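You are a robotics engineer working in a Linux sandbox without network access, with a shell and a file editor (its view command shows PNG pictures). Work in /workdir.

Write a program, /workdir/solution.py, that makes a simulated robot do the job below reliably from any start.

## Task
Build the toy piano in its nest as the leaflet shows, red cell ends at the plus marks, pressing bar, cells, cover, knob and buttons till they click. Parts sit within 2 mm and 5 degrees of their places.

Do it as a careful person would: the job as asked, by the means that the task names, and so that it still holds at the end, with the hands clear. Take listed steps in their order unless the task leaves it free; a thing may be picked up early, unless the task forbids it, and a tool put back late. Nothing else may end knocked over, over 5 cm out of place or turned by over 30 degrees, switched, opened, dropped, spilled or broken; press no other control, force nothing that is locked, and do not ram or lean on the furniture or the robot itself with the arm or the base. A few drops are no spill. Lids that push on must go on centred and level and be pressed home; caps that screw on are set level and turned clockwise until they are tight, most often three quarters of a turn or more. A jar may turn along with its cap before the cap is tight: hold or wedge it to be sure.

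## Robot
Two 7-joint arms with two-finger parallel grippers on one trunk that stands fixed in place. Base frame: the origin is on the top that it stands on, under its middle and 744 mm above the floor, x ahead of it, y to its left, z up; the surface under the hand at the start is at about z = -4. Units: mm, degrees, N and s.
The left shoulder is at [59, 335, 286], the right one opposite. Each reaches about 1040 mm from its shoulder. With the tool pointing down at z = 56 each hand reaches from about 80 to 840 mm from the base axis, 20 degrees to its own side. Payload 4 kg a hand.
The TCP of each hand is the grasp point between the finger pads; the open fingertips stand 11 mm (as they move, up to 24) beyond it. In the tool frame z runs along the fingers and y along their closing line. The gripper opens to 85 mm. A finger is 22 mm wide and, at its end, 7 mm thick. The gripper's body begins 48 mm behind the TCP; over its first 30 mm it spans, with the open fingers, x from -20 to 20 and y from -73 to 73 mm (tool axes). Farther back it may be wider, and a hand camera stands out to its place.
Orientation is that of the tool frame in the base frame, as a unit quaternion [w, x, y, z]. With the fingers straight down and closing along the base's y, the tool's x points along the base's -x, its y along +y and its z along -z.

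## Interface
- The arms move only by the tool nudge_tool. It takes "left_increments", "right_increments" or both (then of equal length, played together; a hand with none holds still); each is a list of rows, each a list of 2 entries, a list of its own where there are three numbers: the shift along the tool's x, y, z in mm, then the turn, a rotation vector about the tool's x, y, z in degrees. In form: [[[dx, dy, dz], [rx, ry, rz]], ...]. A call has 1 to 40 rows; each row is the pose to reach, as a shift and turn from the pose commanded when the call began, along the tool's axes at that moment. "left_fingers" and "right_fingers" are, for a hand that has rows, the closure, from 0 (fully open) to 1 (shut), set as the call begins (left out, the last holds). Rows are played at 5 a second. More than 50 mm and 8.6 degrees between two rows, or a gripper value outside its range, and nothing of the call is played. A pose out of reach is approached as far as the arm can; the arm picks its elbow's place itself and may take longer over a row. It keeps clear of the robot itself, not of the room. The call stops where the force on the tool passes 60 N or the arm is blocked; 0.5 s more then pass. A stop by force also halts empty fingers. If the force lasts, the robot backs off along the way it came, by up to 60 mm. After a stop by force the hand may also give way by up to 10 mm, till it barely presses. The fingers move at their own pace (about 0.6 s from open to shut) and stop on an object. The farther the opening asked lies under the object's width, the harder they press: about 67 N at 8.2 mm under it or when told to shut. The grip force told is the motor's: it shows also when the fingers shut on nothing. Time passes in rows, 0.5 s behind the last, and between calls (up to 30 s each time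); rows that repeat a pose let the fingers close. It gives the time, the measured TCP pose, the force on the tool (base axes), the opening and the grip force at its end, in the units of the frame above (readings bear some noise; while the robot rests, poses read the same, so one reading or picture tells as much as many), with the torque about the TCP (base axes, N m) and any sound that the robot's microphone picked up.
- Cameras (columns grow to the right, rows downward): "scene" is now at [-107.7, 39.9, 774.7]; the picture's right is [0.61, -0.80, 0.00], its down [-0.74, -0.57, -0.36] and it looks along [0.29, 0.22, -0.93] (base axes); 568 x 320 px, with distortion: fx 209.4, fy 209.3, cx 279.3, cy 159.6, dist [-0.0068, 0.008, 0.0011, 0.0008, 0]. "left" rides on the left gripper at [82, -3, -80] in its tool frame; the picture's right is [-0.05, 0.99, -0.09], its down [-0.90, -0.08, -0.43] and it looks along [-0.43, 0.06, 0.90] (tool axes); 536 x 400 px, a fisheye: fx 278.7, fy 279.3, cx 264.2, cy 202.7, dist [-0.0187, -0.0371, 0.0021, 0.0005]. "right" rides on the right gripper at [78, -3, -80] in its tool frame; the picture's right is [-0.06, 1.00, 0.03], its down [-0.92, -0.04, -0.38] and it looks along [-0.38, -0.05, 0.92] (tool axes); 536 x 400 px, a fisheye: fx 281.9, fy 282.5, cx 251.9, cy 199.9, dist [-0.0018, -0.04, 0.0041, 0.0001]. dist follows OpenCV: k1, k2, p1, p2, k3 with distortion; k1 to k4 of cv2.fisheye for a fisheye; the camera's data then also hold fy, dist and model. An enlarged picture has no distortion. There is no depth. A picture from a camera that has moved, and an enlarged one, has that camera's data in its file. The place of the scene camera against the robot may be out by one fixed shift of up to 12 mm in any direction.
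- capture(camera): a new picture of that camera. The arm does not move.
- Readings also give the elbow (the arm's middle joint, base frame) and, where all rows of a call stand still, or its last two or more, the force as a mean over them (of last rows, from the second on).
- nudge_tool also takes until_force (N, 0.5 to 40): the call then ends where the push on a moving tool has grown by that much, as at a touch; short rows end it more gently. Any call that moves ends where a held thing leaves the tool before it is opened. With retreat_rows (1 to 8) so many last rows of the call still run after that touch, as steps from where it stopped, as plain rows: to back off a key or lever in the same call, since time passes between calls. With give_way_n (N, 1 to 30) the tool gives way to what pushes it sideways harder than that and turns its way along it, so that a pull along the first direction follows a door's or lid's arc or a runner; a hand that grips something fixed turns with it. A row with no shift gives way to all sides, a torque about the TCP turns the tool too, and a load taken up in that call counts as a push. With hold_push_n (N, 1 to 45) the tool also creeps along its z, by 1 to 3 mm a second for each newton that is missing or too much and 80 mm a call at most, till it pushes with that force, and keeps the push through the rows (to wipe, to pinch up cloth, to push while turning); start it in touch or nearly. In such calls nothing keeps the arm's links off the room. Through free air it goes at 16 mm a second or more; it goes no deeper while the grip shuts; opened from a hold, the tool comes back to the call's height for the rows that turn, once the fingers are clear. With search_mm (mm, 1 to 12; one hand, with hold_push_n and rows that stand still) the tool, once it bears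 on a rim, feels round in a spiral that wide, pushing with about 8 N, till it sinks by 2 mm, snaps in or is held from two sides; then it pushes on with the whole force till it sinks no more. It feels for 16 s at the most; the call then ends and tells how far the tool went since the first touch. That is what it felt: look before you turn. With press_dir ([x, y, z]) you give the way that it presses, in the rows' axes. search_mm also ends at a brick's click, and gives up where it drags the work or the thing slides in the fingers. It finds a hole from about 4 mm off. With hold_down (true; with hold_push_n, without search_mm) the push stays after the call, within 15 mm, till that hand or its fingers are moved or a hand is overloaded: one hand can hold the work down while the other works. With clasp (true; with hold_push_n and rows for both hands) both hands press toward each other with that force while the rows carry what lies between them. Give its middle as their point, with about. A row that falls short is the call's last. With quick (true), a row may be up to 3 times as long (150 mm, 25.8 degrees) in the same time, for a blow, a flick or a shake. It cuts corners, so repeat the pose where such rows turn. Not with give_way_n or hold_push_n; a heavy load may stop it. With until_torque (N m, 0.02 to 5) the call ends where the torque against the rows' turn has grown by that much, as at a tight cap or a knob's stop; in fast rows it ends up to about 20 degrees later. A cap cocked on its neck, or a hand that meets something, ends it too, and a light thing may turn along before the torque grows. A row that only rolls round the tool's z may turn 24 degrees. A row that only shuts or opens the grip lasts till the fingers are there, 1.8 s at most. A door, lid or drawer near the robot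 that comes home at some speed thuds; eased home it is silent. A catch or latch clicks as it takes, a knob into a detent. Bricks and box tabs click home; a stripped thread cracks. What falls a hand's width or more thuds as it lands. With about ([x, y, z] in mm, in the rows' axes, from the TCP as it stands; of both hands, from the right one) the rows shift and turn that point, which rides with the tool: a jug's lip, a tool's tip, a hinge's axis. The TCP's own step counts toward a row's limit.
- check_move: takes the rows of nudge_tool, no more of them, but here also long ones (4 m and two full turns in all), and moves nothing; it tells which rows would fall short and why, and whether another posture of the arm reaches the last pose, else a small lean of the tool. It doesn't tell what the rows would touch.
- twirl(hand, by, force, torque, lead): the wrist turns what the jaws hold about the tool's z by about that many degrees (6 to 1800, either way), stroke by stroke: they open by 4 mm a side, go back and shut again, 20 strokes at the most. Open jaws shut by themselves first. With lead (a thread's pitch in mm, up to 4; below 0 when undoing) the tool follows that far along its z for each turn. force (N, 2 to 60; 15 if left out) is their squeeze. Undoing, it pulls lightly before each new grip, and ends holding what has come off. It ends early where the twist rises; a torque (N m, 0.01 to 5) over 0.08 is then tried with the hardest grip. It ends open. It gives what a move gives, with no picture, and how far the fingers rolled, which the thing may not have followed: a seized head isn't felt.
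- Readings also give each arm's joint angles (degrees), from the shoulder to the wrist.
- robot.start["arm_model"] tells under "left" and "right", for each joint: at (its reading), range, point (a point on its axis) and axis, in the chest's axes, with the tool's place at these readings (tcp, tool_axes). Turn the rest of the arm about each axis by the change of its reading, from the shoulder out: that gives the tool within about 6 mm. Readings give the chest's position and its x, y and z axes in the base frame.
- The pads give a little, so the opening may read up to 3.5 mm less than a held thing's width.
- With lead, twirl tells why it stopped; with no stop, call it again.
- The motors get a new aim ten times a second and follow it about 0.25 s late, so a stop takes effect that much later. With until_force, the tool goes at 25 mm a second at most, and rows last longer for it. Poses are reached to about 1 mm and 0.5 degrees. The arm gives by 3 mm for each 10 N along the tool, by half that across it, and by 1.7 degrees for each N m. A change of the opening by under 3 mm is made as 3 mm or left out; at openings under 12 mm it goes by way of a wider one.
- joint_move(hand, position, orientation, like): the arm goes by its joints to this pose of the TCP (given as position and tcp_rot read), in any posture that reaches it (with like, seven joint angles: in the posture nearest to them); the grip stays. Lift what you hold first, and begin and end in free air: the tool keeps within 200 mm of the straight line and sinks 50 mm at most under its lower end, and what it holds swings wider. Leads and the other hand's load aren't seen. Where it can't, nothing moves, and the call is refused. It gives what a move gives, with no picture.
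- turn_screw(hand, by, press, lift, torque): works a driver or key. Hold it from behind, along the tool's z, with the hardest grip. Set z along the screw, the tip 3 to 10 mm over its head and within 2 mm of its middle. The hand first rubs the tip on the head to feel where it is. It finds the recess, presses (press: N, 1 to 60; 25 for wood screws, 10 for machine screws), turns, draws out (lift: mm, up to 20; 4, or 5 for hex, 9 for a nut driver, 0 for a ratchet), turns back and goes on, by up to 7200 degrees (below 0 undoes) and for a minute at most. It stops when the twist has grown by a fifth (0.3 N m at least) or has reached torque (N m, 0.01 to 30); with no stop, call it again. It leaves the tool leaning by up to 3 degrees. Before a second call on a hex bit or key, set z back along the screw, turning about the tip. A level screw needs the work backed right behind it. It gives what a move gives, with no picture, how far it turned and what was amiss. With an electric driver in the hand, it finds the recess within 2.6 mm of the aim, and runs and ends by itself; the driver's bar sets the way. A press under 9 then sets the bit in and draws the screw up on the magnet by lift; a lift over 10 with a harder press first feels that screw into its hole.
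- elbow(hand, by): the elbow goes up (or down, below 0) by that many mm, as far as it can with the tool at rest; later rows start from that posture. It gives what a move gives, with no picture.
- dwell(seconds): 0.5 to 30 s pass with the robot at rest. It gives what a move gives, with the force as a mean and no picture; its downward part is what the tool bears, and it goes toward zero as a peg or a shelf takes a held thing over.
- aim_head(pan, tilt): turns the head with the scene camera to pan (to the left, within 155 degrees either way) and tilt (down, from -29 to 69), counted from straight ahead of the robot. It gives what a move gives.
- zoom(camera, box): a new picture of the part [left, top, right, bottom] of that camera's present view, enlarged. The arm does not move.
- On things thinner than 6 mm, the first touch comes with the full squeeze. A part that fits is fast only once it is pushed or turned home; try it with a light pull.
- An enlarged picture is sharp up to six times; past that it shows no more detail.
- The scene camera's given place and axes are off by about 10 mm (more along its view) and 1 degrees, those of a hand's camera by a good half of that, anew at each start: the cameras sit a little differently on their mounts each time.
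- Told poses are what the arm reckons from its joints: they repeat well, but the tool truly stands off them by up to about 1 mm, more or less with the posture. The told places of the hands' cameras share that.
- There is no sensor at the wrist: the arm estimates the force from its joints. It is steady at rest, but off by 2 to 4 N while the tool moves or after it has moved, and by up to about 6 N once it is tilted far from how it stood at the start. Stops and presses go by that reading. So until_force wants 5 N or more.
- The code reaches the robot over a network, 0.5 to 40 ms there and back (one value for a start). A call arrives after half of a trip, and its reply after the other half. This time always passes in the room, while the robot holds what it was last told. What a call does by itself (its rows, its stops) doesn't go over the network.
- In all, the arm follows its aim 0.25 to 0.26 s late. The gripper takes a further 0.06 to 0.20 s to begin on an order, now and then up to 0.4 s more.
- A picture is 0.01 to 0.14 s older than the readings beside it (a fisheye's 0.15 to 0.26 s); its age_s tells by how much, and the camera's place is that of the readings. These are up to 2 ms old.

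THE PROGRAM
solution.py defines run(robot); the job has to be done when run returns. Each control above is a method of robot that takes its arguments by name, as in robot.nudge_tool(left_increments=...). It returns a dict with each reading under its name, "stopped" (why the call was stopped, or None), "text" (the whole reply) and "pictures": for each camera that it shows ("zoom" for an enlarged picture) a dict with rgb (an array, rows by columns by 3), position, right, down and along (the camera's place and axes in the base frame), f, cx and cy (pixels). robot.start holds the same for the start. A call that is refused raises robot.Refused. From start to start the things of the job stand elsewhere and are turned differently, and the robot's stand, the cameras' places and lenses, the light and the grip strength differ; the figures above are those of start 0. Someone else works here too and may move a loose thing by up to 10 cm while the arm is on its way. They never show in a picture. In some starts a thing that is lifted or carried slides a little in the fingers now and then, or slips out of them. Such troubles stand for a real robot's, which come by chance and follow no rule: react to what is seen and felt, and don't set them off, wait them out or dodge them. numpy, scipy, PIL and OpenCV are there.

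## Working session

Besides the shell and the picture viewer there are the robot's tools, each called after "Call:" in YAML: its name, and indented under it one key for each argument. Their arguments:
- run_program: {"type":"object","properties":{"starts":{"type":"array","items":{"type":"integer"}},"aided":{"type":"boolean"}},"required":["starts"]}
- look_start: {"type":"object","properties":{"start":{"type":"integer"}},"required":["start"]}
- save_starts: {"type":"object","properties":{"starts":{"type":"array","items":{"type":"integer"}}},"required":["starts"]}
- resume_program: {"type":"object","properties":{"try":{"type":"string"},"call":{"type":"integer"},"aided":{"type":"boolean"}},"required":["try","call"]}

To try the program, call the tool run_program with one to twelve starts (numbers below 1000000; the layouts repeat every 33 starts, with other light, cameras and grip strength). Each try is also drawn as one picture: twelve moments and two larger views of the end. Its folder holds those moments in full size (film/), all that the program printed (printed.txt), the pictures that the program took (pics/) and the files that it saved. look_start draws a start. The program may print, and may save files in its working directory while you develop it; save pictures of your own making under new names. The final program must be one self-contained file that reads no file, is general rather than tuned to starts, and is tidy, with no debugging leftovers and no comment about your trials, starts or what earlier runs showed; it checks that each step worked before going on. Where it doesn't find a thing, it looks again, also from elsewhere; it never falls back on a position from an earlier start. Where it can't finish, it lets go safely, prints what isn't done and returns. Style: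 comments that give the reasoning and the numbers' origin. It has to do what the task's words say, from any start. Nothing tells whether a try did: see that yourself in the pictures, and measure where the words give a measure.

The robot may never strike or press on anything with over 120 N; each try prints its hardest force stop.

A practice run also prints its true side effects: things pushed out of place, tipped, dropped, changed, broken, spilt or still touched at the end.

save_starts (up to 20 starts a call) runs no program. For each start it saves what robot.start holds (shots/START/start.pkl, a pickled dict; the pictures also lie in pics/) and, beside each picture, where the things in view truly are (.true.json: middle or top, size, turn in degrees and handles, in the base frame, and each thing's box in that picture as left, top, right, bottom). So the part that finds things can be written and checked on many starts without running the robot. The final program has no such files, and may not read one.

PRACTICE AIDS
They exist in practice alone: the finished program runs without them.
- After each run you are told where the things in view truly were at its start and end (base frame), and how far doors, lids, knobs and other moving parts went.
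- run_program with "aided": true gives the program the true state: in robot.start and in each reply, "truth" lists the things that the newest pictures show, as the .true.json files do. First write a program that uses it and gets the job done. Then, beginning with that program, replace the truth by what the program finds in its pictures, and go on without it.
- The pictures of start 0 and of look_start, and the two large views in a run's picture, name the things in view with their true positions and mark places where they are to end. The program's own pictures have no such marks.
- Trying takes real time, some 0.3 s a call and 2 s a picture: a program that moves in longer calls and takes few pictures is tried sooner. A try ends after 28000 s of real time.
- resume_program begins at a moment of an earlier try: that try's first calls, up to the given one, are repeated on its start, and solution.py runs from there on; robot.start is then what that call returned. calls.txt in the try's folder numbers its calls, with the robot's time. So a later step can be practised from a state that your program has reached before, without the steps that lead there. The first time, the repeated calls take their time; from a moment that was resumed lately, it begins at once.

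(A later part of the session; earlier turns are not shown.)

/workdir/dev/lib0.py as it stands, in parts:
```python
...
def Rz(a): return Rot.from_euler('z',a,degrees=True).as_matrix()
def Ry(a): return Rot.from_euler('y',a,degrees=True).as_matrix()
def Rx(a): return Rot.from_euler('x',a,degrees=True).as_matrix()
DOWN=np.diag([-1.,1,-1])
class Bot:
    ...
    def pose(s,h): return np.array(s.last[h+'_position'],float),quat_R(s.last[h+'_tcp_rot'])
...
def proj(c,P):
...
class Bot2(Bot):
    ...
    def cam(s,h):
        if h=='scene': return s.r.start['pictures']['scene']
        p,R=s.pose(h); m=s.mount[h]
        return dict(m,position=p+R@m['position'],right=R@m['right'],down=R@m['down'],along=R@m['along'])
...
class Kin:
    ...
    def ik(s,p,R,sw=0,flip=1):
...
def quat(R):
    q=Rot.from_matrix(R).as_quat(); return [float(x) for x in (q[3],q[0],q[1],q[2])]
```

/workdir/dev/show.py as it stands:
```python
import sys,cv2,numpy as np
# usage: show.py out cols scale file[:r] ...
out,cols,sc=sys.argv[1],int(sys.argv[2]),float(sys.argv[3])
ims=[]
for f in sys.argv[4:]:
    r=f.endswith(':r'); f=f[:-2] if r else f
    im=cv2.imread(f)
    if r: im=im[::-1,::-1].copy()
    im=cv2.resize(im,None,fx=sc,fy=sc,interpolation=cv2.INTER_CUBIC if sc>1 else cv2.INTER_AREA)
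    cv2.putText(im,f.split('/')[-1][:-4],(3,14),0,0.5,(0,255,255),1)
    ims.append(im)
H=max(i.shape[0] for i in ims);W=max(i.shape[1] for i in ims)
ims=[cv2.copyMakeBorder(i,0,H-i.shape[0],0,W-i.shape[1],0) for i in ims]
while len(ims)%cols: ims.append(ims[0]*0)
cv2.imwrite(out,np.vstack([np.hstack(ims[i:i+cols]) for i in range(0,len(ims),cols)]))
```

```bash
cd /workdir
cat >> dev/lib0.py <<'E'
import time
class Bot3(Bot2):
    def __init__(s,robot):
        Bot2.__init__(s,robot); s.K={h:Kin(robot.start,h) for h in ('left','right')}
    def jm(s,h,p,R):
        p=np.array(p,float)
        for sw in (0,20,-20,40,-40):
            q=s.K[h].ik(p,R,sw)
            if q is not None and abs(q[6])<168 and abs(q[5])<114 and q[3]<143: break
        else: print('unreach',h,p); return False
        try:
            s.last=s.r.joint_move(hand=h,position=list(p),orientation=quat(R),like=list(q)); return True
        except s.r.Refused as e: print('refused',h,p,q.round(),e); return False
    def view(s,h,P,dist,yaw=0,pitch=0,roll=0,off=12):
        R=Rz(yaw)@Rx(roll)@Ry(pitch)@DOWN; m=s.mount[h]
        a=R@(m['along']*np.cos(np.radians(off))-m['down']*np.sin(np.radians(off)))
        if not s.jm(h,np.array(P)-a*dist-R@m['position'],R): return False
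        s.last=s.r.dwell(seconds=0.5); return True
    def grip(s,h,f):
        s.last=s.r.nudge_tool(**{h+'_increments':[[[0,0,0],[0,0,0]]]*2,h+'_fingers':f}); print('grip',f,s.last[h+'_opening'],s.last[h+'_grip_force'])
    def zoom(s,h,P,half,tag=''):
        c=s.cam(h); u=proj(c,P)[0]; d=np.linalg.norm(np.array(P)-c['position'])
        w=half/d*c['f']; H,W=c['rgb'].shape[:2]
        box=[int(max(0,u[0]-w)),int(max(0,u[1]-w)),int(min(W,u[0]+w)),int(min(H,u[1]+w))]
        try: r=s.r.zoom(camera=h,box=box)
        except s.r.Refused as e: print(e); return
        z=r['pictures']['zoom']
        cv2.imwrite(f'z{len(s.log):03d}_{tag}.png',z['rgb'][:,:,::-1])
        s.log.append(dict(z,tag=tag,hand=h,box=box,pose=s.pose(h) if h!='scene' else None,opening=s.last.get(h+'_opening'),q=s.last.get(h+'_joint angles')))
def nest_rough(c):
    hsv=cv2.cvtColor(c['rgb'],cv2.COLOR_RGB2HSV); m=((hsv[...,0]>88)&(hsv[...,0]<112)&(hsv[...,1]>80)).astype(np.uint8)
    n,l,st,_=cv2.connectedComponentsWithStats(m); y,x=np.nonzero(l==1+np.argmax(st[1:,4]))
    d=c['along']+np.outer((x-c['cx'])/c['f'],c['right'])+np.outer((y-c['cy'])/c['f'],c['down'])
    P=c['position']+d*((12-c['position'][2])/d[:,2])[:,None]
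    (cx,cy),(w,h),a=cv2.minAreaRect(P[:,:2].astype(np.float32))
    return np.array([cx,cy,5]),(a+45)%90-45
E
cat dev/lib0.py > solution.py; cat >> solution.py <<'E'
def run(robot):
    b=Bot3(robot); T=robot.start['truth']
    N,a=nest_rough(robot.start['pictures']['scene']); print(N,a)
    park={'left':[330,560,250],'right':[330,-560,250]}
    b.jm('right',park['right'],DOWN)
    for h,sg in (('left',1),('right',-1)):
        for yaw,pitch,roll,d in ((0,0,0,210),(-100,0,0,200),(-150,0,0,170),(160,15,0,190),(110,10,15,170),(-100,-25,0,200),(0,-25,-15,180)):
            if b.view(h,N,d,yaw=a+sg*yaw,pitch=pitch,roll=roll*sg,off=14):
                b.zoom(h,N,120,'base')
                for y in (-70,70): b.zoom(h,N+Rz(a)@[10,y,0],60,'base')
        b.jm(h,[330,sg*(230 if h=='left' else 330),70] if 0 else [400,sg*(230 if h=='left' else 330),70],Rz(30*sg)@DOWN)
        for f in (0,0.4,0.6,0.8,0.9,1):
            b.grip(h,f); p,R=b.pose(h); b.zoom(h,p-R[:,2]*3,max(28,b.last[h+'_opening']/2+20),'fing')
        b.grip(h,0)
        b.jm(h,[400,sg*230,170],Rz(30*sg)@DOWN)
        if h=='left':
            for yaw,pitch in ((0,0),(-90,0),(-170,0),(0,-25)):
                if b.view(h,np.array(T[1]['centre'])+[-15,0,0],190,yaw=yaw,pitch=pitch,off=15):
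                    b.zoom(h,T[1]['centre'],130,'rack')
                    for y in (-70,70): b.zoom(h,np.array(T[1]['centre'])+[0,y,0],70,'rack')
            for yaw,pitch in ((20,0),(-70,-20),(-170,0),(120,0),(50,-20)):
                if b.view(h,T[2]['centre'],160,yaw=yaw,pitch=pitch,off=12): b.zoom(h,T[2]['centre'],58,'key')
        else:
            for yaw,pitch in ((-30,-20),(60,0),(170,0)):
                if b.view(h,[450,-350,5],190,yaw=yaw,pitch=pitch,off=12):
                    b.zoom(h,[450,-350,5],120,'small'); b.zoom(h,T[13]['centre'],40,'cell')
                    for y in (-60,40): b.zoom(h,[470,-350+y,5],55,'small')
                if b.view(h,T[10]['centre'],160,yaw=yaw,pitch=pitch,off=12): b.zoom(h,T[10]['centre'],35,'spk')
            b.jm(h,[330,-380,200],Rz(170)@DOWN)
            C=np.array(T[15]['centre'])+[0,0,8]
            for yaw,pitch,roll in ((180,0,0),(90,0,20),(-90,0,-20),(180,-25,0),(130,-20,0),(-130,-20,0)):
                if b.view(h,C,210,yaw=yaw,pitch=pitch,roll=roll,off=14):
                    b.zoom(h,C,135,'cover')
                    for y in (-70,70): b.zoom(h,C+[0,y,0],70,'cover')
        b.jm(h,park[h],DOWN)
    pickle.dump(b.log,open('log.pkl','wb'))
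E
```

```text
(no output)
```

Call:
run_program:
  starts: [34,67]
  aided: true

```text
start 34: the program ran to its end; ended at 314 s after 186 calls; force stops 0; side effects: none; picture: runs/008_start34/film.png
truly, at the start (base frame, mm): contact board middle [422.0, -24.0, 12.0], turned 100.0 degrees; dome strip middle [473.0, -27.0, 13.0], turned -89.0 degrees; red piano key middle [406.0, 323.0, 8.0], turned 139.0 degrees; orange piano key middle [101.0, 180.0, 4.0], turned 12.0 degrees; yellow piano key middle [263.0, 263.0, 8.0], turned 158.0 degrees; green piano key middle [364.0, 172.0, 8.0], turned -51.0 degrees; teal piano key middle [541.0, 241.0, 4.0], turned 147.0 degrees; blue piano key middle [333.0, 457.0, 4.0], turned 56.0 degrees; purple piano key middle [126.0, 7.0, 4.0], turned 170.0 degrees; pink piano key middle [320.0, 250.0, 8.0], turned 1.0 degrees; large speaker middle [573.0, -325.0, 3.0], turned 49.0 degrees; key bar middle [521.0, -46.0, 15.0], turned 85.0 degrees; dry cell middle [388.0, -216.0, 4.0], turned 159.0 degrees; dry cell middle [423.0, -379.0, 10.0], turned 176.0 degrees; dry cell middle [357.0, -517.0, 4.0], turned 125.0 degrees; piano cover middle [248.0, -384.0, 20.0], turned -86.0 degrees
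truly, at the end (base frame, mm): contact board middle [422.0, -24.0, 12.0], turned 100.0 degrees; dome strip middle [473.0, -27.0, 13.0], turned -89.0 degrees; red piano key middle [406.0, 323.0, 8.0], turned 139.0 degrees; orange piano key middle [101.0, 180.0, 4.0], turned 12.0 degrees; yellow piano key middle [263.0, 263.0, 8.0], turned 158.0 degrees; green piano key middle [364.0, 172.0, 8.0], turned -51.0 degrees; teal piano key middle [541.0, 241.0, 4.0], turned 147.0 degrees; blue piano key middle [333.0, 457.0, 4.0], turned 56.0 degrees; purple piano key middle [126.0, 7.0, 4.0], turned 170.0 degrees; pink piano key middle [320.0, 250.0, 8.0], turned 1.0 degrees; large speaker middle [573.0, -325.0, 3.0], turned 49.0 degrees; key bar middle [521.0, -46.0, 15.0], turned 85.0 degrees; dry cell middle [388.0, -216.0, 4.0], turned 159.0 degrees; dry cell middle [423.0, -379.0, 10.0], turned 176.0 degrees; dry cell middle [357.0, -517.0, 4.0], turned 125.0 degrees; piano cover middle [248.0, -384.0, 20.0], turned -86.0 degrees
[306.78436279 -67.55272675   5.        ] -1.0066757202148438
grip 0 85.3 0.2
grip 0.4 51.2 0.0
grip 0.6 34.3 0.0
grip 0.8 17.2 0.0
grip 0.9 8.8 0.0
grip 1 0.0 39.3
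grip 0 84.8 0.0
unreach right [295.61558075 -79.67194371 108.37855956]
grip 0 85.3 0.0
grip 0.4 51.2 0.0
grip 0.6 34.1 0.0
grip 0.8 17.2 0.1
grip 0.9 8.3 0.0
grip 1 0.0 39.6
grip 0 85.3 0.1
unreach right [ 222.51766085 -401.05355138  154.81089229]

start 67: the program ran to its end; ended at 323 s after 181 calls; force stops 0; side effects: none; picture: runs/008_start67/film.png
truly, at the start (base frame, mm): contact board middle [422.0, -24.0, 12.0], turned 100.0 degrees; dome strip middle [473.0, -27.0, 13.0], turned -89.0 degrees; red piano key middle [406.0, 323.0, 8.0], turned 139.0 degrees; orange piano key middle [101.0, 180.0, 4.0], turned 12.0 degrees; yellow piano key middle [263.0, 263.0, 8.0], turned 158.0 degrees; green piano key middle [364.0, 172.0, 8.0], turned -51.0 degrees; teal piano key middle [541.0, 241.0, 4.0], turned 147.0 degrees; blue piano key middle [333.0, 457.0, 4.0], turned 56.0 degrees; purple piano key middle [126.0, 7.0, 4.0], turned 170.0 degrees; pink piano key middle [320.0, 250.0, 8.0], turned 1.0 degrees; large speaker middle [573.0, -325.0, 3.0], turned 49.0 degrees; key bar middle [521.0, -46.0, 15.0], turned 85.0 degrees; dry cell middle [384.0, -217.0, 4.0], turned 155.0 degrees; dry cell middle [423.0, -379.0, 10.0], turned 176.0 degrees; dry cell middle [357.0, -517.0, 4.0], turned 125.0 degrees; piano cover middle [248.0, -384.0, 20.0], turned -86.0 degrees
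truly, at the end (base frame, mm): contact board middle [422.0, -24.0, 12.0], turned 100.0 degrees; dome strip middle [473.0, -27.0, 13.0], turned -89.0 degrees; red piano key middle [406.0, 323.0, 8.0], turned 139.0 degrees; orange piano key middle [101.0, 180.0, 4.0], turned 12.0 degrees; yellow piano key middle [263.0, 263.0, 8.0], turned 158.0 degrees; green piano key middle [364.0, 172.0, 8.0], turned -51.0 degrees; teal piano key middle [541.0, 241.0, 4.0], turned 147.0 degrees; blue piano key middle [333.0, 457.0, 4.0], turned 56.0 degrees; purple piano key middle [126.0, 7.0, 4.0], turned 170.0 degrees; pink piano key middle [320.0, 250.0, 8.0], turned 1.0 degrees; large speaker middle [573.0, -325.0, 3.0], turned 49.0 degrees; key bar middle [521.0, -46.0, 15.0], turned 85.0 degrees; dry cell middle [384.0, -217.0, 4.0], turned 155.0 degrees; dry cell middle [423.0, -379.0, 10.0], turned 176.0 degrees; dry cell middle [357.0, -517.0, 4.0], turned 125.0 degrees; piano cover middle [248.0, -384.0, 20.0], turned -86.0 degrees
[285.09524536 -56.15972137   5.        ] 1.1997885704040527
grip 0 85.2 0.0
grip 0.4 51.2 0.2
grip 0.6 34.5 0.1
grip 0.8 17.2 0.0
grip 0.9 9.2 0.0
grip 1 0.0 71.1
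grip 0 85.2 0.1
unreach right [204.97929326 -86.62727303  95.47503215]
unreach right [298.60319898 -86.60338589 116.82395844]
grip 0 85.2 0.1
grip 0.4 51.2 0.1
grip 0.6 34.0 0.1
grip 0.8 17.2 0.2
grip 0.9 8.5 0.0
grip 1 0.0 73.3
grip 0 85.2 0.1
unreach right [ 191.21754154 -383.7639424   157.40507832]
```

```bash
cd /workdir; ls -d runs/*; P=$(ls -d runs/* | tail -1); ls $P | tr '\n' ' '; df -h . | tail -1
```

```text
runs/002_start0
runs/004_start2
runs/005_start2
runs/007_start2
runs/008_start34
runs/008_start67
calls.txt film film.png log.pkl pics printed.txt solution.py z000_base.png z001_base.png z002_base.png z003_base.png z004_base.png z005_base.png z006_base.png z007_base.png z008_base.png z009_base.png z010_base.png z011_base.png z012_base.png z013_base.png z014_base.png z015_base.png z016_base.png z017_base.png z018_base.png z019_base.png z020_base.png z021_fing.png z022_fing.png z023_fing.png z024_fing.png z025_fing.png z026_fing.png z027_rack.png z028_rack.png z029_rack.png z030_rack.png z031_rack.png z032_rack.png z033_rack.png z034_rack.png z035_rack.png z036_rack.png z037_rack.png z038_rack.png z039_key.png z040_key.png z041_key.png z042_key.png z043_key.png z044_base.png z045_base.png z046_base.png z047_base.png z048_base.png z049_base.png z050_base.png z051_base.png z052_base.png z053_base.png z054_base.png z055_base.png z056_base.png z057_base.png z058_base.png z059_fing.png z060_fing.png z061_fing.png z062_fing.png z063_fing.png z064_fing.png z065_small.png z066_cell.png z067_small.png z068_small.png z069_spk.png z070_small.png z071_cell.png z072_small.png z073_small.png z074_spk.png z075_small.png z076_cell.png z077_small.png z078_small.png z079_spk.png z080_cover.png z081_cover.png z082_cover.png z083_cover.png z084_cover.png z085_cover.png z086_cover.png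 z087_cover.png z088_cover.png z089_cover.png z090_cover.png z091_cover.png z092_cover.png z093_cover.png z094_cover.png /dev/vda        252G  1.9G   80G   3% /
```

```bash
cd /workdir && P=runs/008_start67; python3 dev/show.py v/a.png 4 0.8 $P/z021_fing.png:r $P/z023_fing.png:r $P/z025_fing.png:r $P/z064_fing.png:r $P/z028_rack.png:r $P/z036_rack.png:r $P/z037_rack.png:r $P/z040_key.png:r $P/z042_key.png:r $P/z089_cover.png:r $P/z090_cover.png:r $P/z091_cover.png:r
```

```text
(no output)
```

View /workdir/v/a.png

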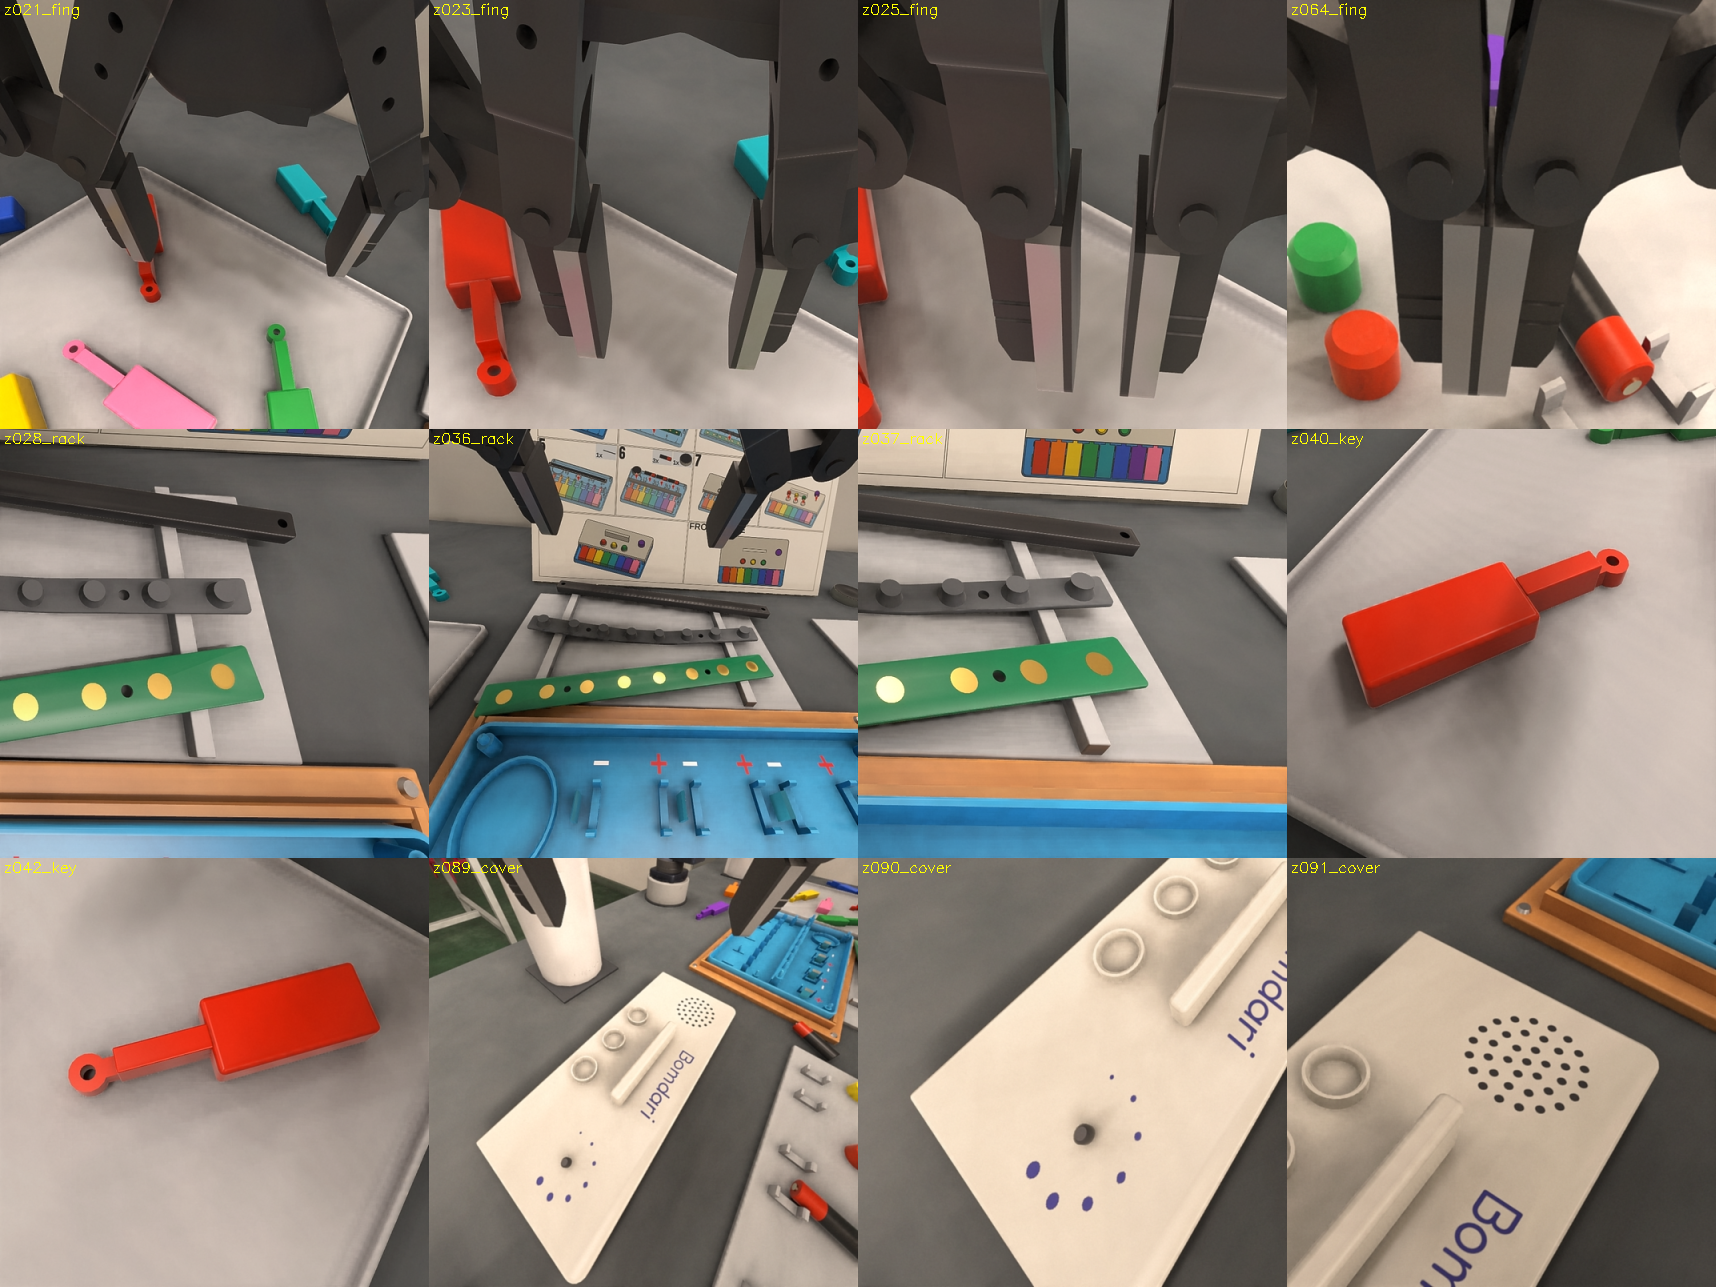

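```bash
cd /workdir && mkdir -p src && cat > src/a_geom.py <<'E'
import itertools
from dataclasses import dataclass, field, replace

import cv2
import numpy as np
from scipy.optimize import linear_sum_assignment
from scipy.spatial.transform import Rotation

# ---------------------------------------------------------------------------
# Poses. A pose is a 4 x 4 matrix in mm; angles are in degrees.
# ---------------------------------------------------------------------------
X, Y, Z = np.eye(3)


def unit(v):
    return v / np.maximum(np.linalg.norm(v, axis=-1, keepdims=True), 1e-12)


def wrap(angle):
    return (np.asarray(angle) + 180.0) % 360.0 - 180.0


def shift(x, y=None, z=None):
    T = np.eye(4)
    T[:3, 3] = x if y is None else (x, y, z)
    return T


def turn(rotvec):
    T = np.eye(4)
    T[:3, :3] = cv2.Rodrigues(np.radians(np.asarray(rotvec, float)))[0]
    return T


def inv(T):
    U = np.eye(4)
    U[:3, :3] = T[:3, :3].T
    U[:3, 3] = -T[:3, :3].T @ T[:3, 3]
    return U


def apply(T, points):
    return np.asarray(points, float) @ T[:3, :3].T + T[:3, 3]


def rotvec(T):
    return Rotation.from_matrix(T[:3, :3]).as_rotvec(degrees=True)


def yaw_of(T):
    return float(np.degrees(np.arctan2(T[1, 0], T[0, 0])))


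def tilt_of(T):
    return float(np.degrees(np.arccos(np.clip(T[2, 2], -1, 1))))


def flat(x, y, z, yaw):
    return shift(x, y, z) @ turn(Z * yaw)


def gap(A, B):
    """Distance and angle between two poses."""
    return np.linalg.norm(A[:3, 3] - B[:3, 3]), np.linalg.norm(rotvec(inv(A) @ B))


def blend(A, B, t):
    T = A @ turn(rotvec(inv(A) @ B) * t)
    T[:3, 3] = A[:3, 3] * (1 - t) + B[:3, 3] * t
    return T


E
cat > src/b_shape.py <<'E'
# ---------------------------------------------------------------------------
# Wire models: points along the edges of a thing, and the solids that hide them.
# ---------------------------------------------------------------------------
class Shape:
    """Each edge point has a place, a tangent, the normals of its two faces and a rounding radius.

    Opposite normals mark the axis of a cylinder, whose outline depends on the eye.
    """

    def __init__(self, step=1.5):
        self.step = step
        self.rows = np.zeros((0, 14))
        self.boxes = []
        self.drums = []

    def add(self, place, tangent, n1, n2, radius=0.0, side=0.0):
        columns = [np.broadcast_to(np.asarray(a, float), place.shape) for a in (place, tangent, n1, n2)]
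        self.rows = np.vstack([self.rows, np.hstack(columns + [np.tile([radius, side], (len(place), 1))])])

    def line(self, a, b, n1=Z, n2=Z, radius=0.0, side=0.0, step=None):
        a, b = np.array(a, float), np.array(b, float)
        count = max(1, int(np.linalg.norm(b - a) / (step or self.step) + 0.37))
        t = (np.arange(count)[:, None] + 0.5) / count
        self.add(a + t * (b - a), unit(b - a), n1, n2, radius, side)

    def circle(self, centre, r, slope1=90, slope2=90, axis=2, rounding=0.0, arc=(0, 360)):
        """A face's slope is its normal's angle: 0 outward, 90 along the axis, 180 inward."""
        w, u, v = np.roll(np.eye(3), -axis, axis=0)
        count = max(8, int(np.radians(arc[1] - arc[0]) * r / self.step + 0.37))
        t = np.radians(arc[0] + (arc[1] - arc[0]) * (np.arange(count)[:, None] + 0.5) / count)
        out = u * np.cos(t) + v * np.sin(t)
        n1, n2 = (out * np.cos(a) + w * np.sin(a) for a in np.radians([slope1, slope2]))
        self.add(np.array(centre, float) + r * out, np.cross(w, out), n1, n2, rounding)

    def outline(self, corners):
        for a, b in zip(corners, corners[1:] + corners[:1]):
            self.line(a, b, step=0.8)

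    def box(self, lo, hi, rounding=0.0, foot=True, edges=True, step=None):
        ends = np.array([lo, hi], float)
        self.boxes.append((ends[0] + 0.3 * rounding, ends[1] - 0.3 * rounding))
        if not edges:
            return
        for k, a, b in itertools.product(range(3), (0, 1), (0, 1)):
            i, j = (k + 1) % 3, (k + 2) % 3
            n1, n2 = np.eye(3)[i] * (2 * a - 1), np.eye(3)[j] * (2 * b - 1)
            if (n1 + n2)[2] < 0 and not foot:
                continue
            edge = ends.copy()
            edge[:, i], edge[:, j] = ends[a, i], ends[b, j]
            edge[:, k] += (rounding, -rounding)
            self.line(*edge, n1, n2, rounding, step=step)

    def drum(self, foot, r, length, axis=2, solid=True, step=None):
        foot, w = np.array(foot, float), np.eye(3)[axis]
        for side in (-1, 1):
            self.line(foot, foot + w * length, w, -w, r, side, step)
        if solid:
            self.drums.append((foot, r, length, axis))

    def pin(self, x, y, z0, z1, r, tip_r, cone):
        """A peg with a conical tip."""
        self.drum((x, y, z0), r, z1 - z0 - cone, step=1.0)
        self.circle((x, y, z1), tip_r, 90, 30)

    def seen_from(self, eye):
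        """The points as they show from there, whether a face shows there, and whether they are outline."""
        place, tangent, n1, n2 = (self.rows[:, i:i + 3] for i in (0, 3, 6, 9))
        radius, side = self.rows[:, 12:13], self.rows[:, 13]
        core = place - radius * (n1 + n2)
        ray = eye - core
        ray -= tangent * np.sum(ray * tangent, axis=1, keepdims=True)
        front1, front2 = (np.sum(ray * n, axis=1) > radius[:, 0] for n in (n1, n2))
        across = np.cross(tangent, unit(ray))
        across *= np.where(side != 0, side, np.sign(np.sum(across * (n1 + n2), axis=1)))[:, None]
        lean = np.minimum(radius / np.linalg.norm(ray, axis=1, keepdims=True), 1.0)
        across = across * np.sqrt(1 - lean ** 2) + unit(ray) * lean
        outline = (side != 0) | (front1 != front2)
        points = core + radius * np.where(outline[:, None], across, unit(n1 + n2))
        return points, np.where(side != 0, lean[:, 0] < 1, front1 | front2), outline

    def hides(self, points, eye, margin=-0.15):
        """Whether the solids, grown by the margin, lie between the points and the eye."""
        ray = eye - points
        ray[np.abs(ray) < 1e-9] = 1e-9
        hidden = np.zeros(len(points), bool)
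        for lo, hi in self.boxes:
            a, b = (lo - margin - points) / ray, (hi + margin - points) / ray
            hidden |= np.maximum(np.minimum(a, b).max(1), 0) < np.minimum(np.maximum(a, b).min(1), 1)
        for foot, r, length, axis in self.drums:
            rest = [k for k in range(3) if k != axis]
            p, d = (points - foot)[:, rest], ray[:, rest]
            dd = np.sum(d * d, axis=1)
            middle = -np.sum(p * d, axis=1) / dd
            half = np.sqrt(np.maximum(middle ** 2 - (np.sum(p * p, axis=1) - (r + margin) ** 2) / dd, 0))
            a = (foot[axis] - margin - points[:, axis]) / ray[:, axis]
            b = (foot[axis] + length + margin - points[:, axis]) / ray[:, axis]
            enter = np.maximum(np.maximum(np.minimum(a, b), middle - half), 0)
            hidden |= enter < np.minimum(np.minimum(np.maximum(a, b), middle + half), 1)
        return hidden


@dataclass
class Body:
    """A shape at a pose, with its scale and, once fitted, the share of its edge points that were found."""
    shape: Shape
    pose: np.ndarray
    scale: float = 1.0
    score: float = 0.0
    count: int = 0
    spread: np.ndarray = None

    def local(self, points):
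        return apply(inv(self.pose), points) / self.scale

    def world(self, points):
        return apply(self.pose, np.asarray(points, float) * self.scale)


E
cat > src/d_vision.py <<'E'
# ---------------------------------------------------------------------------
# Pictures, and fitting the wire models to their edges.
# ---------------------------------------------------------------------------
def camera_pose(picture):
    T = shift(picture["position"])
    axes = np.column_stack([picture["right"], picture["down"], picture["along"]])
    T[:3, :3] = Rotation.from_matrix(axes).as_matrix()
    return T


def sample(image, uv):
    grid = uv.reshape(uv.shape[0], -1, 2).astype(np.float32)
    values = cv2.remap(image, grid, None, cv2.INTER_LINEAR, borderMode=cv2.BORDER_REPLICATE)
    return values.reshape(uv.shape[:-1] + image.shape[2:])


class View:
    """An enlarged picture (which has no distortion) with its camera's pose and what blocks its sight."""

    def __init__(self, picture, pose, blockers=()):
        self.rgb = picture["rgb"]
        self.f = picture["f"]
        self.centre = np.array([picture["cx"], picture["cy"]])
        self.size = np.array(self.rgb.shape[1::-1])
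        self.pose = pose
        self.blockers = list(blockers)
        self.smooth = cv2.GaussianBlur(self.rgb.astype(np.float32), (0, 0), 0.8)

    @property
    def eye(self):
        return self.pose[:3, 3]

    def project(self, points):
        q = apply(inv(self.pose), points)
        depth = np.maximum(q[..., 2], 1.0)
        return self.f * q[..., :2] / depth[..., None] + self.centre, depth

    def shows(self, uv, border=3):
        return np.all((uv > border) & (uv < self.size - 1 - border), axis=-1)

    def on_level(self, uv, z):
        """Where the rays of these pixels meet the level z."""
        xy = (np.asarray(uv, float) - self.centre) / self.f
        ray = np.concatenate([xy, np.ones(xy.shape[:-1] + (1,))], axis=-1) @ self.pose[:3, :3].T
        return self.eye + ray * ((z - self.eye[2]) / np.minimum(ray[..., 2:], -0.05))

    def blocked(self, points, others=(), margin=0.7):
        hidden = np.zeros(len(points), bool)
        for body in self.blockers + list(others):
            hidden |= body.shape.hides(body.local(points), body.local(self.eye), margin)
        return hidden


@dataclass
class Edges:
    """The edge points of a body that a view shows, each with the picture's edges across it."""
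    view: View
    index: np.ndarray
    points: np.ndarray
    uv: np.ndarray
    normal: np.ndarray
    mm_per_px: np.ndarray
    outline: np.ndarray
    offsets: np.ndarray = None
    strength: np.ndarray = None

    def moved(self, body):
        """How far each point goes along its normal, in pixels, when the body stands so."""
        return np.sum((self.view.project(body.world(self.points))[0] - self.uv) * self.normal, axis=1)


def visible_edges(body, view, others=()):
    eye = body.local(view.eye)
    points, facing, outline = body.shape.seen_from(eye)
    # A rounded edge is sharp only as an outline; seen face on, its place depends on the light.
    facing &= outline | (body.shape.rows[:, 12] < 0.7)
    uv, depth = view.project(body.world(points))
    index = np.flatnonzero(facing & view.shows(uv) & (depth > 20))
    index = index[~body.shape.hides(points[index], eye)]
    index = index[~view.blocked(body.world(points[index]), others)]
    along = view.project(body.world(points[index] + 0.1 * body.shape.rows[index, 3:6]))[0] - uv[index]
    lengthwise = np.linalg.norm(along, axis=1) * depth[index] / view.f > 0.025
    index, along = index[lengthwise], unit(along[lengthwise])
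    return Edges(view, index, points[index], uv[index], along[:, ::-1] * (1, -1), depth[index] / view.f,
                 outline[index])


def find_edges(edges, reach, keep=6):
    """Notes the sharpest colour steps within reach (mm) across each edge point."""
    half = int(np.clip(reach / np.median(edges.mm_per_px), 3, 70)) + 2
    steps = np.arange(-half, half + 1)
    line = edges.uv[:, None] + steps[None, :, None] * edges.normal[:, None]
    along = (edges.normal[:, ::-1] * (1, -1))[:, None]
    profile = sum(sample(edges.view.smooth, line + along * k) for k in (-1.2, 0, 1.2)) / 3
    slope = np.linalg.norm(profile[:, 2:] - profile[:, :-2], axis=2) / 2
    before, middle, after = slope[:, :-2], slope[:, 1:-1], slope[:, 2:]
    peaks = np.where((middle >= before) & (middle > after), middle, 0)
    where = steps[2:-2] + 0.5 * (before - after) / np.minimum(before - 2 * middle + after, -1e-6) * (peaks > 0)
    best = np.argsort(-peaks, axis=1)[:, :keep]
    edges.offsets = np.take_along_axis(where, best, axis=1)
    # Grain makes steps of about 1 grey level a pixel; from about 4 on, a step is surely an edge.
    peaks = np.take_along_axis(peaks, best, axis=1)
    edges.strength = peaks ** 2 / (peaks ** 2 + 2.5 ** 2) * (0.6 + 0.4 * peaks / (peaks + 10))
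    return edges


def nearest_edges(edges, moved, width):
    """For each point, the miss (mm) to its likeliest edge, and that edge's weight."""
    miss = (edges.offsets - moved[:, None]) * edges.mm_per_px[:, None]
    width = np.maximum(width, 0.7 * edges.mm_per_px)[:, None]
    weight = edges.strength * np.exp(-0.5 * (miss / width) ** 2)
    best = np.argmax(weight, axis=1)[:, None]
    return np.take_along_axis(miss, best, 1)[:, 0], np.take_along_axis(weight, best, 1)[:, 0]


def nudged(body, x):
    """The body shifted and turned along its own axes, and scaled."""
    return replace(body, pose=body.pose @ shift(x[:3]) @ turn(x[3:6]), scale=body.scale + x[6])


def fit(body, views, doubt, others=(), search=None, widths=(1.2, 0.6, 0.3, 0.2)):
    """Moves the body until its edges lie on those of the views.

    doubt: how far its x, y, z, three turns and scale may be off (0: not at all).
    search: ranges of the same seven values to be tried out in full beforehand.
    """
    doubt = np.array(doubt, float)
    free = np.flatnonzero(doubt)
    x = np.zeros(7)

    def gather(reach):
        here = nudged(body, x)
        found = [visible_edges(here, view, others) for view in views]
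        found = [find_edges(e, reach) for e in found if len(e.index) > 3]
        slopes = [np.column_stack([e.moved(nudged(body, x + 1e-3 * row)) for row in np.eye(7)]) * 1e3
                  for e in found]
        return found, slopes

    if search is not None:
        tries = np.array(list(itertools.product(*[np.atleast_1d(r) for r in search])), np.float32)
        found, slopes = gather(1.0)
        if found:
            reach = max(np.percentile((np.abs(J) @ np.abs(tries).max(0)) * e.mm_per_px, 90)
                        for e, J in zip(found, slopes))
            x = tries[np.argmax(sum(votes(find_edges(e, reach + 1, 12), J, tries, widths[0] * 0.6)
                                    for e, J in zip(found, slopes)))].astype(float)
    for width in widths:
        found, slopes = gather(2.5 * width)
        if not found:
            return replace(body, score=0.0, count=0)
        J = np.vstack([J * e.mm_per_px[:, None] for e, J in zip(found, slopes)])[:, free]
        # An edge is placed to about a pixel, and neighbouring points err alike: hence 0.3 mm at best.
        noise = np.concatenate([np.hypot(0.3, 1.5 * e.mm_per_px) for e in found])
        begin = x.copy()
        for _ in range(5):
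            pairs = [nearest_edges(e, S @ (x - begin), width) for e, S in zip(found, slopes)]
            miss, weight = (np.concatenate(a) for a in zip(*pairs))
            weighted = J.T * (weight / noise ** 2)
            normal = weighted @ J + np.diag(doubt[free] ** -2)
            x[free] += np.linalg.solve(normal, weighted @ miss - x[free] / doubt[free] ** 2)
    spread = np.zeros(7)
    spread[free] = np.sqrt(np.diag(np.linalg.inv(normal)))
    return replace(nudged(body, x), score=float(np.mean(weight > 0.15)), count=len(weight), spread=spread)


def votes(edges, slopes, tries, width):
    """For each small move to be tried, how well the edge points would then meet the picture's edges."""
    some = slice(None, None, max(1, len(edges.index) // 250))
    steps = np.arange(-72, 73)
    width = np.maximum(width / edges.mm_per_px[some], 1.0)[:, None, None]
    table = np.max(edges.strength[some, :, None]
                   * np.exp(-0.5 * ((edges.offsets[some, :, None] - steps) / width) ** 2), axis=1)
    total = np.zeros(len(tries))
    for row, slope in zip(table, slopes[some].astype(np.float32)):
        total += row[np.clip(np.rint(tries @ slope).astype(int) + 72, 0, 144)]
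    return total


def span(reach, step):
    count = int(round(reach / step))
    return np.arange(-count, count + 1) * step


E
cat > dev/pm.py <<'E'
# parametric models + offline bundle
import sys,pickle
exec(open('/workdir/src/a_geom.py').read()+open('/workdir/src/b_shape.py').read()+open('/workdir/src/d_vision.py').read())
np.set_printoptions(suppress=True,linewidth=170,precision=2)
from types import SimpleNamespace as NS
BASE=dict(pitch=27.5,kr=2,ktip=1.1,ktop=23.7,railx=105.5,raily0=-5.8,raily1=6.1,railz=12.6,bx=114,by=0,br=5,bz=24.2,btop=32,bpr=2.2,
 cx=116,cy0=-25.3,cy1=64.8,cr=4.5,cz=13.5,ctop=21.5,cpr=2.2,px=55,py=-69.7,ptop=11,pr=2,ribx=97.5,ribl=10,ribw=1.5,ribz=1.5,
 fy=-45,fl=4,fw=.5,fz=16,c0=18,cp=53.6,my=59.6,mx=17,ml=4,mw=.8,crx=18,crw=1.5,cry=40,crl=9.5,crt=2,crz=11,crb=3,plw=.5,pll=5,plz=15,rx=-95,ry=39.2,ro=22,ri=20.3,rz=5,
 wx=128,wy0=-98,wy1=75,wz=14,wt=2.5)
def base(d):
    p=NS(**d); s=Shape()
    for i in range(8): s.pin((i-3.5)*p.pitch,0,p.railz,p.ktop,p.kr,p.ktip,1.8)
    s.box((-p.railx,p.raily0,0),(p.railx,p.raily1,p.railz),step=3)
    for g in(-1,1):
        s.drum((g*p.bx,p.by,0),p.br,p.bz); s.circle((g*p.bx,p.by,p.bz),p.br,90,0); s.pin(g*p.bx,p.by,p.bz,p.btop,p.bpr,p.ktip,2)
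        for y in(p.cy0,p.cy1):
            s.drum((g*p.cx,y,0),p.cr,p.cz); s.circle((g*p.cx,y,p.cz),p.cr,90,0); s.pin(g*p.cx,y,p.cz,p.ctop,p.cpr,p.ktip,2)
        s.pin(g*p.px,p.py,p.ribz,p.ptop,p.pr,p.ktip,1.8)
    for x in(-p.ribx,-p.px,0,p.px,p.ribx): s.box((x-p.ribw,p.py-p.ribl,0),(x+p.ribw,p.py+p.ribl,p.ribz))
    def blade(x,y,w,l,z):
        s.box((x-w,y-l,0),(x+w,y+l,z-2),edges=False); s.line((x,y-l,z),(x,y+l,z))
        for a in(-1,1):
            s.line((x+a*w,y-l,0),(x+a*w,y+l,0),X*a,-Z)
            for b in(-1,1): s.line((x+a*w,y+b*l,0),(x+a*w,y+b*l,z-2),X*a,Y*b)
    for i in range(9): blade((i-4)*p.pitch,p.fy,p.fw,p.fl,p.fz)
    for i in range(4): blade(p.c0+(i-1.5)*p.cp,p.cry,p.plw,p.pll,p.plz)
    l,w=p.ml,p.mw
    for i in(-1,0,1):
        c=p.c0+i*p.cp
        s.outline([(c+p.mx+a,p.my+b,0) for a,b in[(l,w),(w,w),(w,l),(-w,l),(-w,w),(-l,w),(-l,-w),(-w,-w),(-w,-l),(w,-l),(w,-w),(l,-w)]])
        s.outline([(c-p.mx+a,p.my+b,0) for a,b in[(l,w),(-l,w),(-l,-w),(l,-w)]])
        for g in(-1,1):
            x=c+g*p.crx
            s.box((x-p.crw,p.cry-p.crl+p.crt,0),(x+p.crw,p.cry+p.crl-p.crt,p.crb))
            s.box((x-p.crw,p.cry-p.crl,0),(x+p.crw,p.cry-p.crl+p.crt,p.crz)); s.box((x-p.crw,p.cry+p.crl-p.crt,0),(x+p.crw,p.cry+p.crl,p.crz))
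    s.circle((p.rx,p.ry,p.rz),p.ro,90,0); s.circle((p.rx,p.ry,p.rz),p.ri,90,180); s.circle((p.rx,p.ry,0),p.ro,-90,0)
    t=p.wt
    for g in(-1,1):
        a,b=sorted((g*p.wx,g*(p.wx-t))); s.box((a,p.wy0,0),(b,p.wy1,p.wz),edges=False)
        s.line((g*p.wx,p.wy0+10,p.wz),(g*p.wx,p.wy1-10,p.wz),Z,X*g,0.69,step=4); s.line((g*(p.wx-t),p.wy0+10,p.wz),(g*(p.wx-t),p.wy1-10,p.wz),Z,-X*g,0.69,step=4)
    for g,y in((-1,p.wy0),(1,p.wy1)):
        a,b=sorted((y,y-g*t)); s.box((-p.wx,a,0),(p.wx,b,p.wz),edges=False)
        s.line((10-p.wx,y,p.wz),(p.wx-10,y,p.wz),Z,Y*g,0.69,step=4); s.line((10-p.wx,y-g*t,p.wz),(p.wx-10,y-g*t,p.wz),Z,-Y*g,0.69,step=4)
    return s
def rough_fingers(o):
    s=Shape()
    for g in(-1,1):
        a,b=sorted((g*(o/2-6),g*(o/2+22))); s.box((-17,a,-20),(17,b,20+(85-o)*.15),edges=False)
    s.box((-25,-80,-120),(25,80,-18),edges=False); return s
def tool_of(z):
    T=np.eye(4);T[:3,3],T[:3,:3]=z['pose']; return T
def mkview(z,corr=np.eye(4)):
    v=View(z,camera_pose(z)@corr,[Body(rough_fingers(z['opening']),tool_of(z))]); v.z=z; return v
def draw(v,bodies,sc=1.5,others=()):
    im=cv2.resize(v.rgb[:,:,::-1],None,fx=sc,fy=sc,interpolation=cv2.INTER_CUBIC)
    for b in bodies:
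        e=visible_edges(b,v,others)
        if len(e.index)<1: continue
        find_edges(e,1); m,w=nearest_edges(e,np.zeros(len(e.uv)),.2)
        for u,k in zip(e.uv,w): cv2.circle(im,tuple(int(round(((x+.5)*sc-.5)*8)) for x in u),8,(0,255,0) if k>.15 else (0,0,255),-1,cv2.LINE_AA,3)
    return im[::-1,::-1]
def mont(name,ims,cols):
    ims=list(ims)
    while len(ims)%cols: ims.append(ims[0]*0)
    cv2.imwrite('/workdir/v/'+name+'.png',np.vstack([np.hstack(ims[i:i+cols]) for i in range(0,len(ims),cols)]))
def groups(L,tag):
    G={}
    for z in L:
        if z['tag']==tag: G.setdefault((z['hand'],tuple(z['pose'][0])),[]).append(z)
    return list(G.values())
def refine_geometry(fn,d,items,doubt,fixed=(),widths=(1,.6,.4,.3,.2,.15),prior=2.0):
    """items: list of [body, views]; each own pose, common geometry"""
    keys=[k for k in d if k not in fixed]; d=dict(d); d0=dict(d); n=len(keys); doubt=np.array(doubt,float); xs=np.zeros((len(items),7)); b0=[b for b,_ in items]
    for w in widths:
      for it in range(2):
        sh=fn(d); per=[fn({**d,k:d[k]+1e-4}) for k in keys]; N=n+7*len(items)
        H=np.zeros((N,N));g=np.zeros(N); allm=[]
        for i,(b,vs) in enumerate(items):
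            b=replace(nudged(b0[i],xs[i]),shape=sh); items[i][0]=b
            for v in vs:
                e=visible_edges(b,v)
                if len(e.index)<4: continue
                find_edges(e,2.5*w); m,wt=nearest_edges(e,np.zeros(len(e.uv)),w); eye=b.local(v.eye); J=[]
                for q in per:
                    if len(q.rows)!=len(sh.rows): J.append(0*m); continue
                    ch=np.any(q.rows[e.index]!=sh.rows[e.index],axis=1); c=np.zeros(len(m))
                    if ch.any():
                        t=Shape(); t.rows=q.rows[e.index[ch]]
                        c[ch]=np.sum((v.project(b.world(t.seen_from(eye)[0]))[0]-e.uv[ch])*e.normal[ch],1)*1e4
                    J.append(np.clip(c*e.mm_per_px,-9,9))
                J+= [e.moved(nudged(b0[i],xs[i]+1e-3*r))*1e3*e.mm_per_px for r in np.eye(7)]
                J=np.array(J).T; ix=np.r_[:n,n+7*i:n+7*i+7]; W=wt/(.1**2+e.mm_per_px**2)
                H[np.ix_(ix,ix)]+=(J.T*W)@J; g[ix]+=(J.T*W)@m; allm.append(wt>.15)
        pr=np.r_[np.full(n,prior),np.tile(np.maximum(doubt,1e-6),len(items))]; cur=np.r_[[d[k]-d0[k] for k in keys],xs.ravel()]
        dx=np.linalg.solve(H+np.diag(pr**-2.),g-cur/pr**2)
        for k,x in zip(keys,dx): d[k]+=x*1.3
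        xs+=dx[n:].reshape(-1,7)*1.3
    print('inl',np.concatenate(allm).mean()); print({k:round(float(v),2) for k,v in d.items()})
    for i in range(len(items)): items[i][0]=replace(nudged(b0[i],xs[i]),shape=fn(d))
    return d
E
cat > dev/g1.py <<'E'
exec(open('/workdir/dev/pm.py').read())
import time
L=pickle.load(open('runs/005_start2/log.pkl','rb')); o,R,s=pickle.load(open('dev/b0.pkl','rb'))
T=shift(o);T[:3,:3]=R.T; sh=base(BASE); items=[]
for tag in 'bc':
    vs=[mkview(dict(z,opening=85)) for z in L if z['tag']==tag]; t=time.time()
    b=fit(Body(sh,T,s),vs,[5,5,5,2,2,2,0]); print(b.score,b.count,time.time()-t); items.append([b,vs])
d=refine_geometry(base,BASE,items,[5,5,5,2,2,2,0],fixed=['pitch'],widths=(1.5,1,1,.6,.4,.3,.2))
pickle.dump(d,open('dev/base1.pkl','wb'))
mont('a',[draw(v,[b],1) for b,vs in items for v in (vs[0],vs[3],vs[5])],3)
E
python3 dev/g1.py
```

```text
0.6111600587371513 3405 0.13775277137756348
0.5155058464667006 3934 0.15317773818969727
inl 0.9082521117608837
{'pitch': 27.5, 'kr': 1.92, 'ktip': 0.96, 'ktop': 24.63, 'railx': 105.64, 'raily0': -5.83, 'raily1': 5.68, 'railz': 12.82, 'bx': 113.93, 'by': -0.01, 'br': 4.93, 'bz': 25.14, 'btop': 32.53, 'bpr': 1.93, 'cx': 115.89, 'cy0': -25.52, 'cy1': 64.76, 'cr': 3.98, 'cz': 14.62, 'ctop': 21.73, 'cpr': 1.95, 'px': 54.92, 'py': -70.68, 'ptop': 12.38, 'pr': 1.92, 'ribx': 98.11, 'ribl': 9.63, 'ribw': 1.81, 'ribz': 2.0, 'fy': -44.18, 'fl': 3.94, 'fw': 0.57, 'fz': 19.3, 'c0': 17.66, 'cp': 53.08, 'my': 59.2, 'mx': 16.98, 'ml': 4.7, 'mw': 0.96, 'crx': 17.68, 'crw': 2.03, 'cry': 40.21, 'crl': 9.28, 'crt': 1.78, 'crz': 11.37, 'crb': 3.73, 'plw': 0.96, 'pll': 4.99, 'plz': 15.83, 'rx': -95.0, 'ry': 37.91, 'ro': 21.7, 'ri': 21.7, 'rz': 5.9, 'wx': 130.55, 'wy0': -98.79, 'wy1': 75.0, 'wz': 11.6, 'wt': 3.47}
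```

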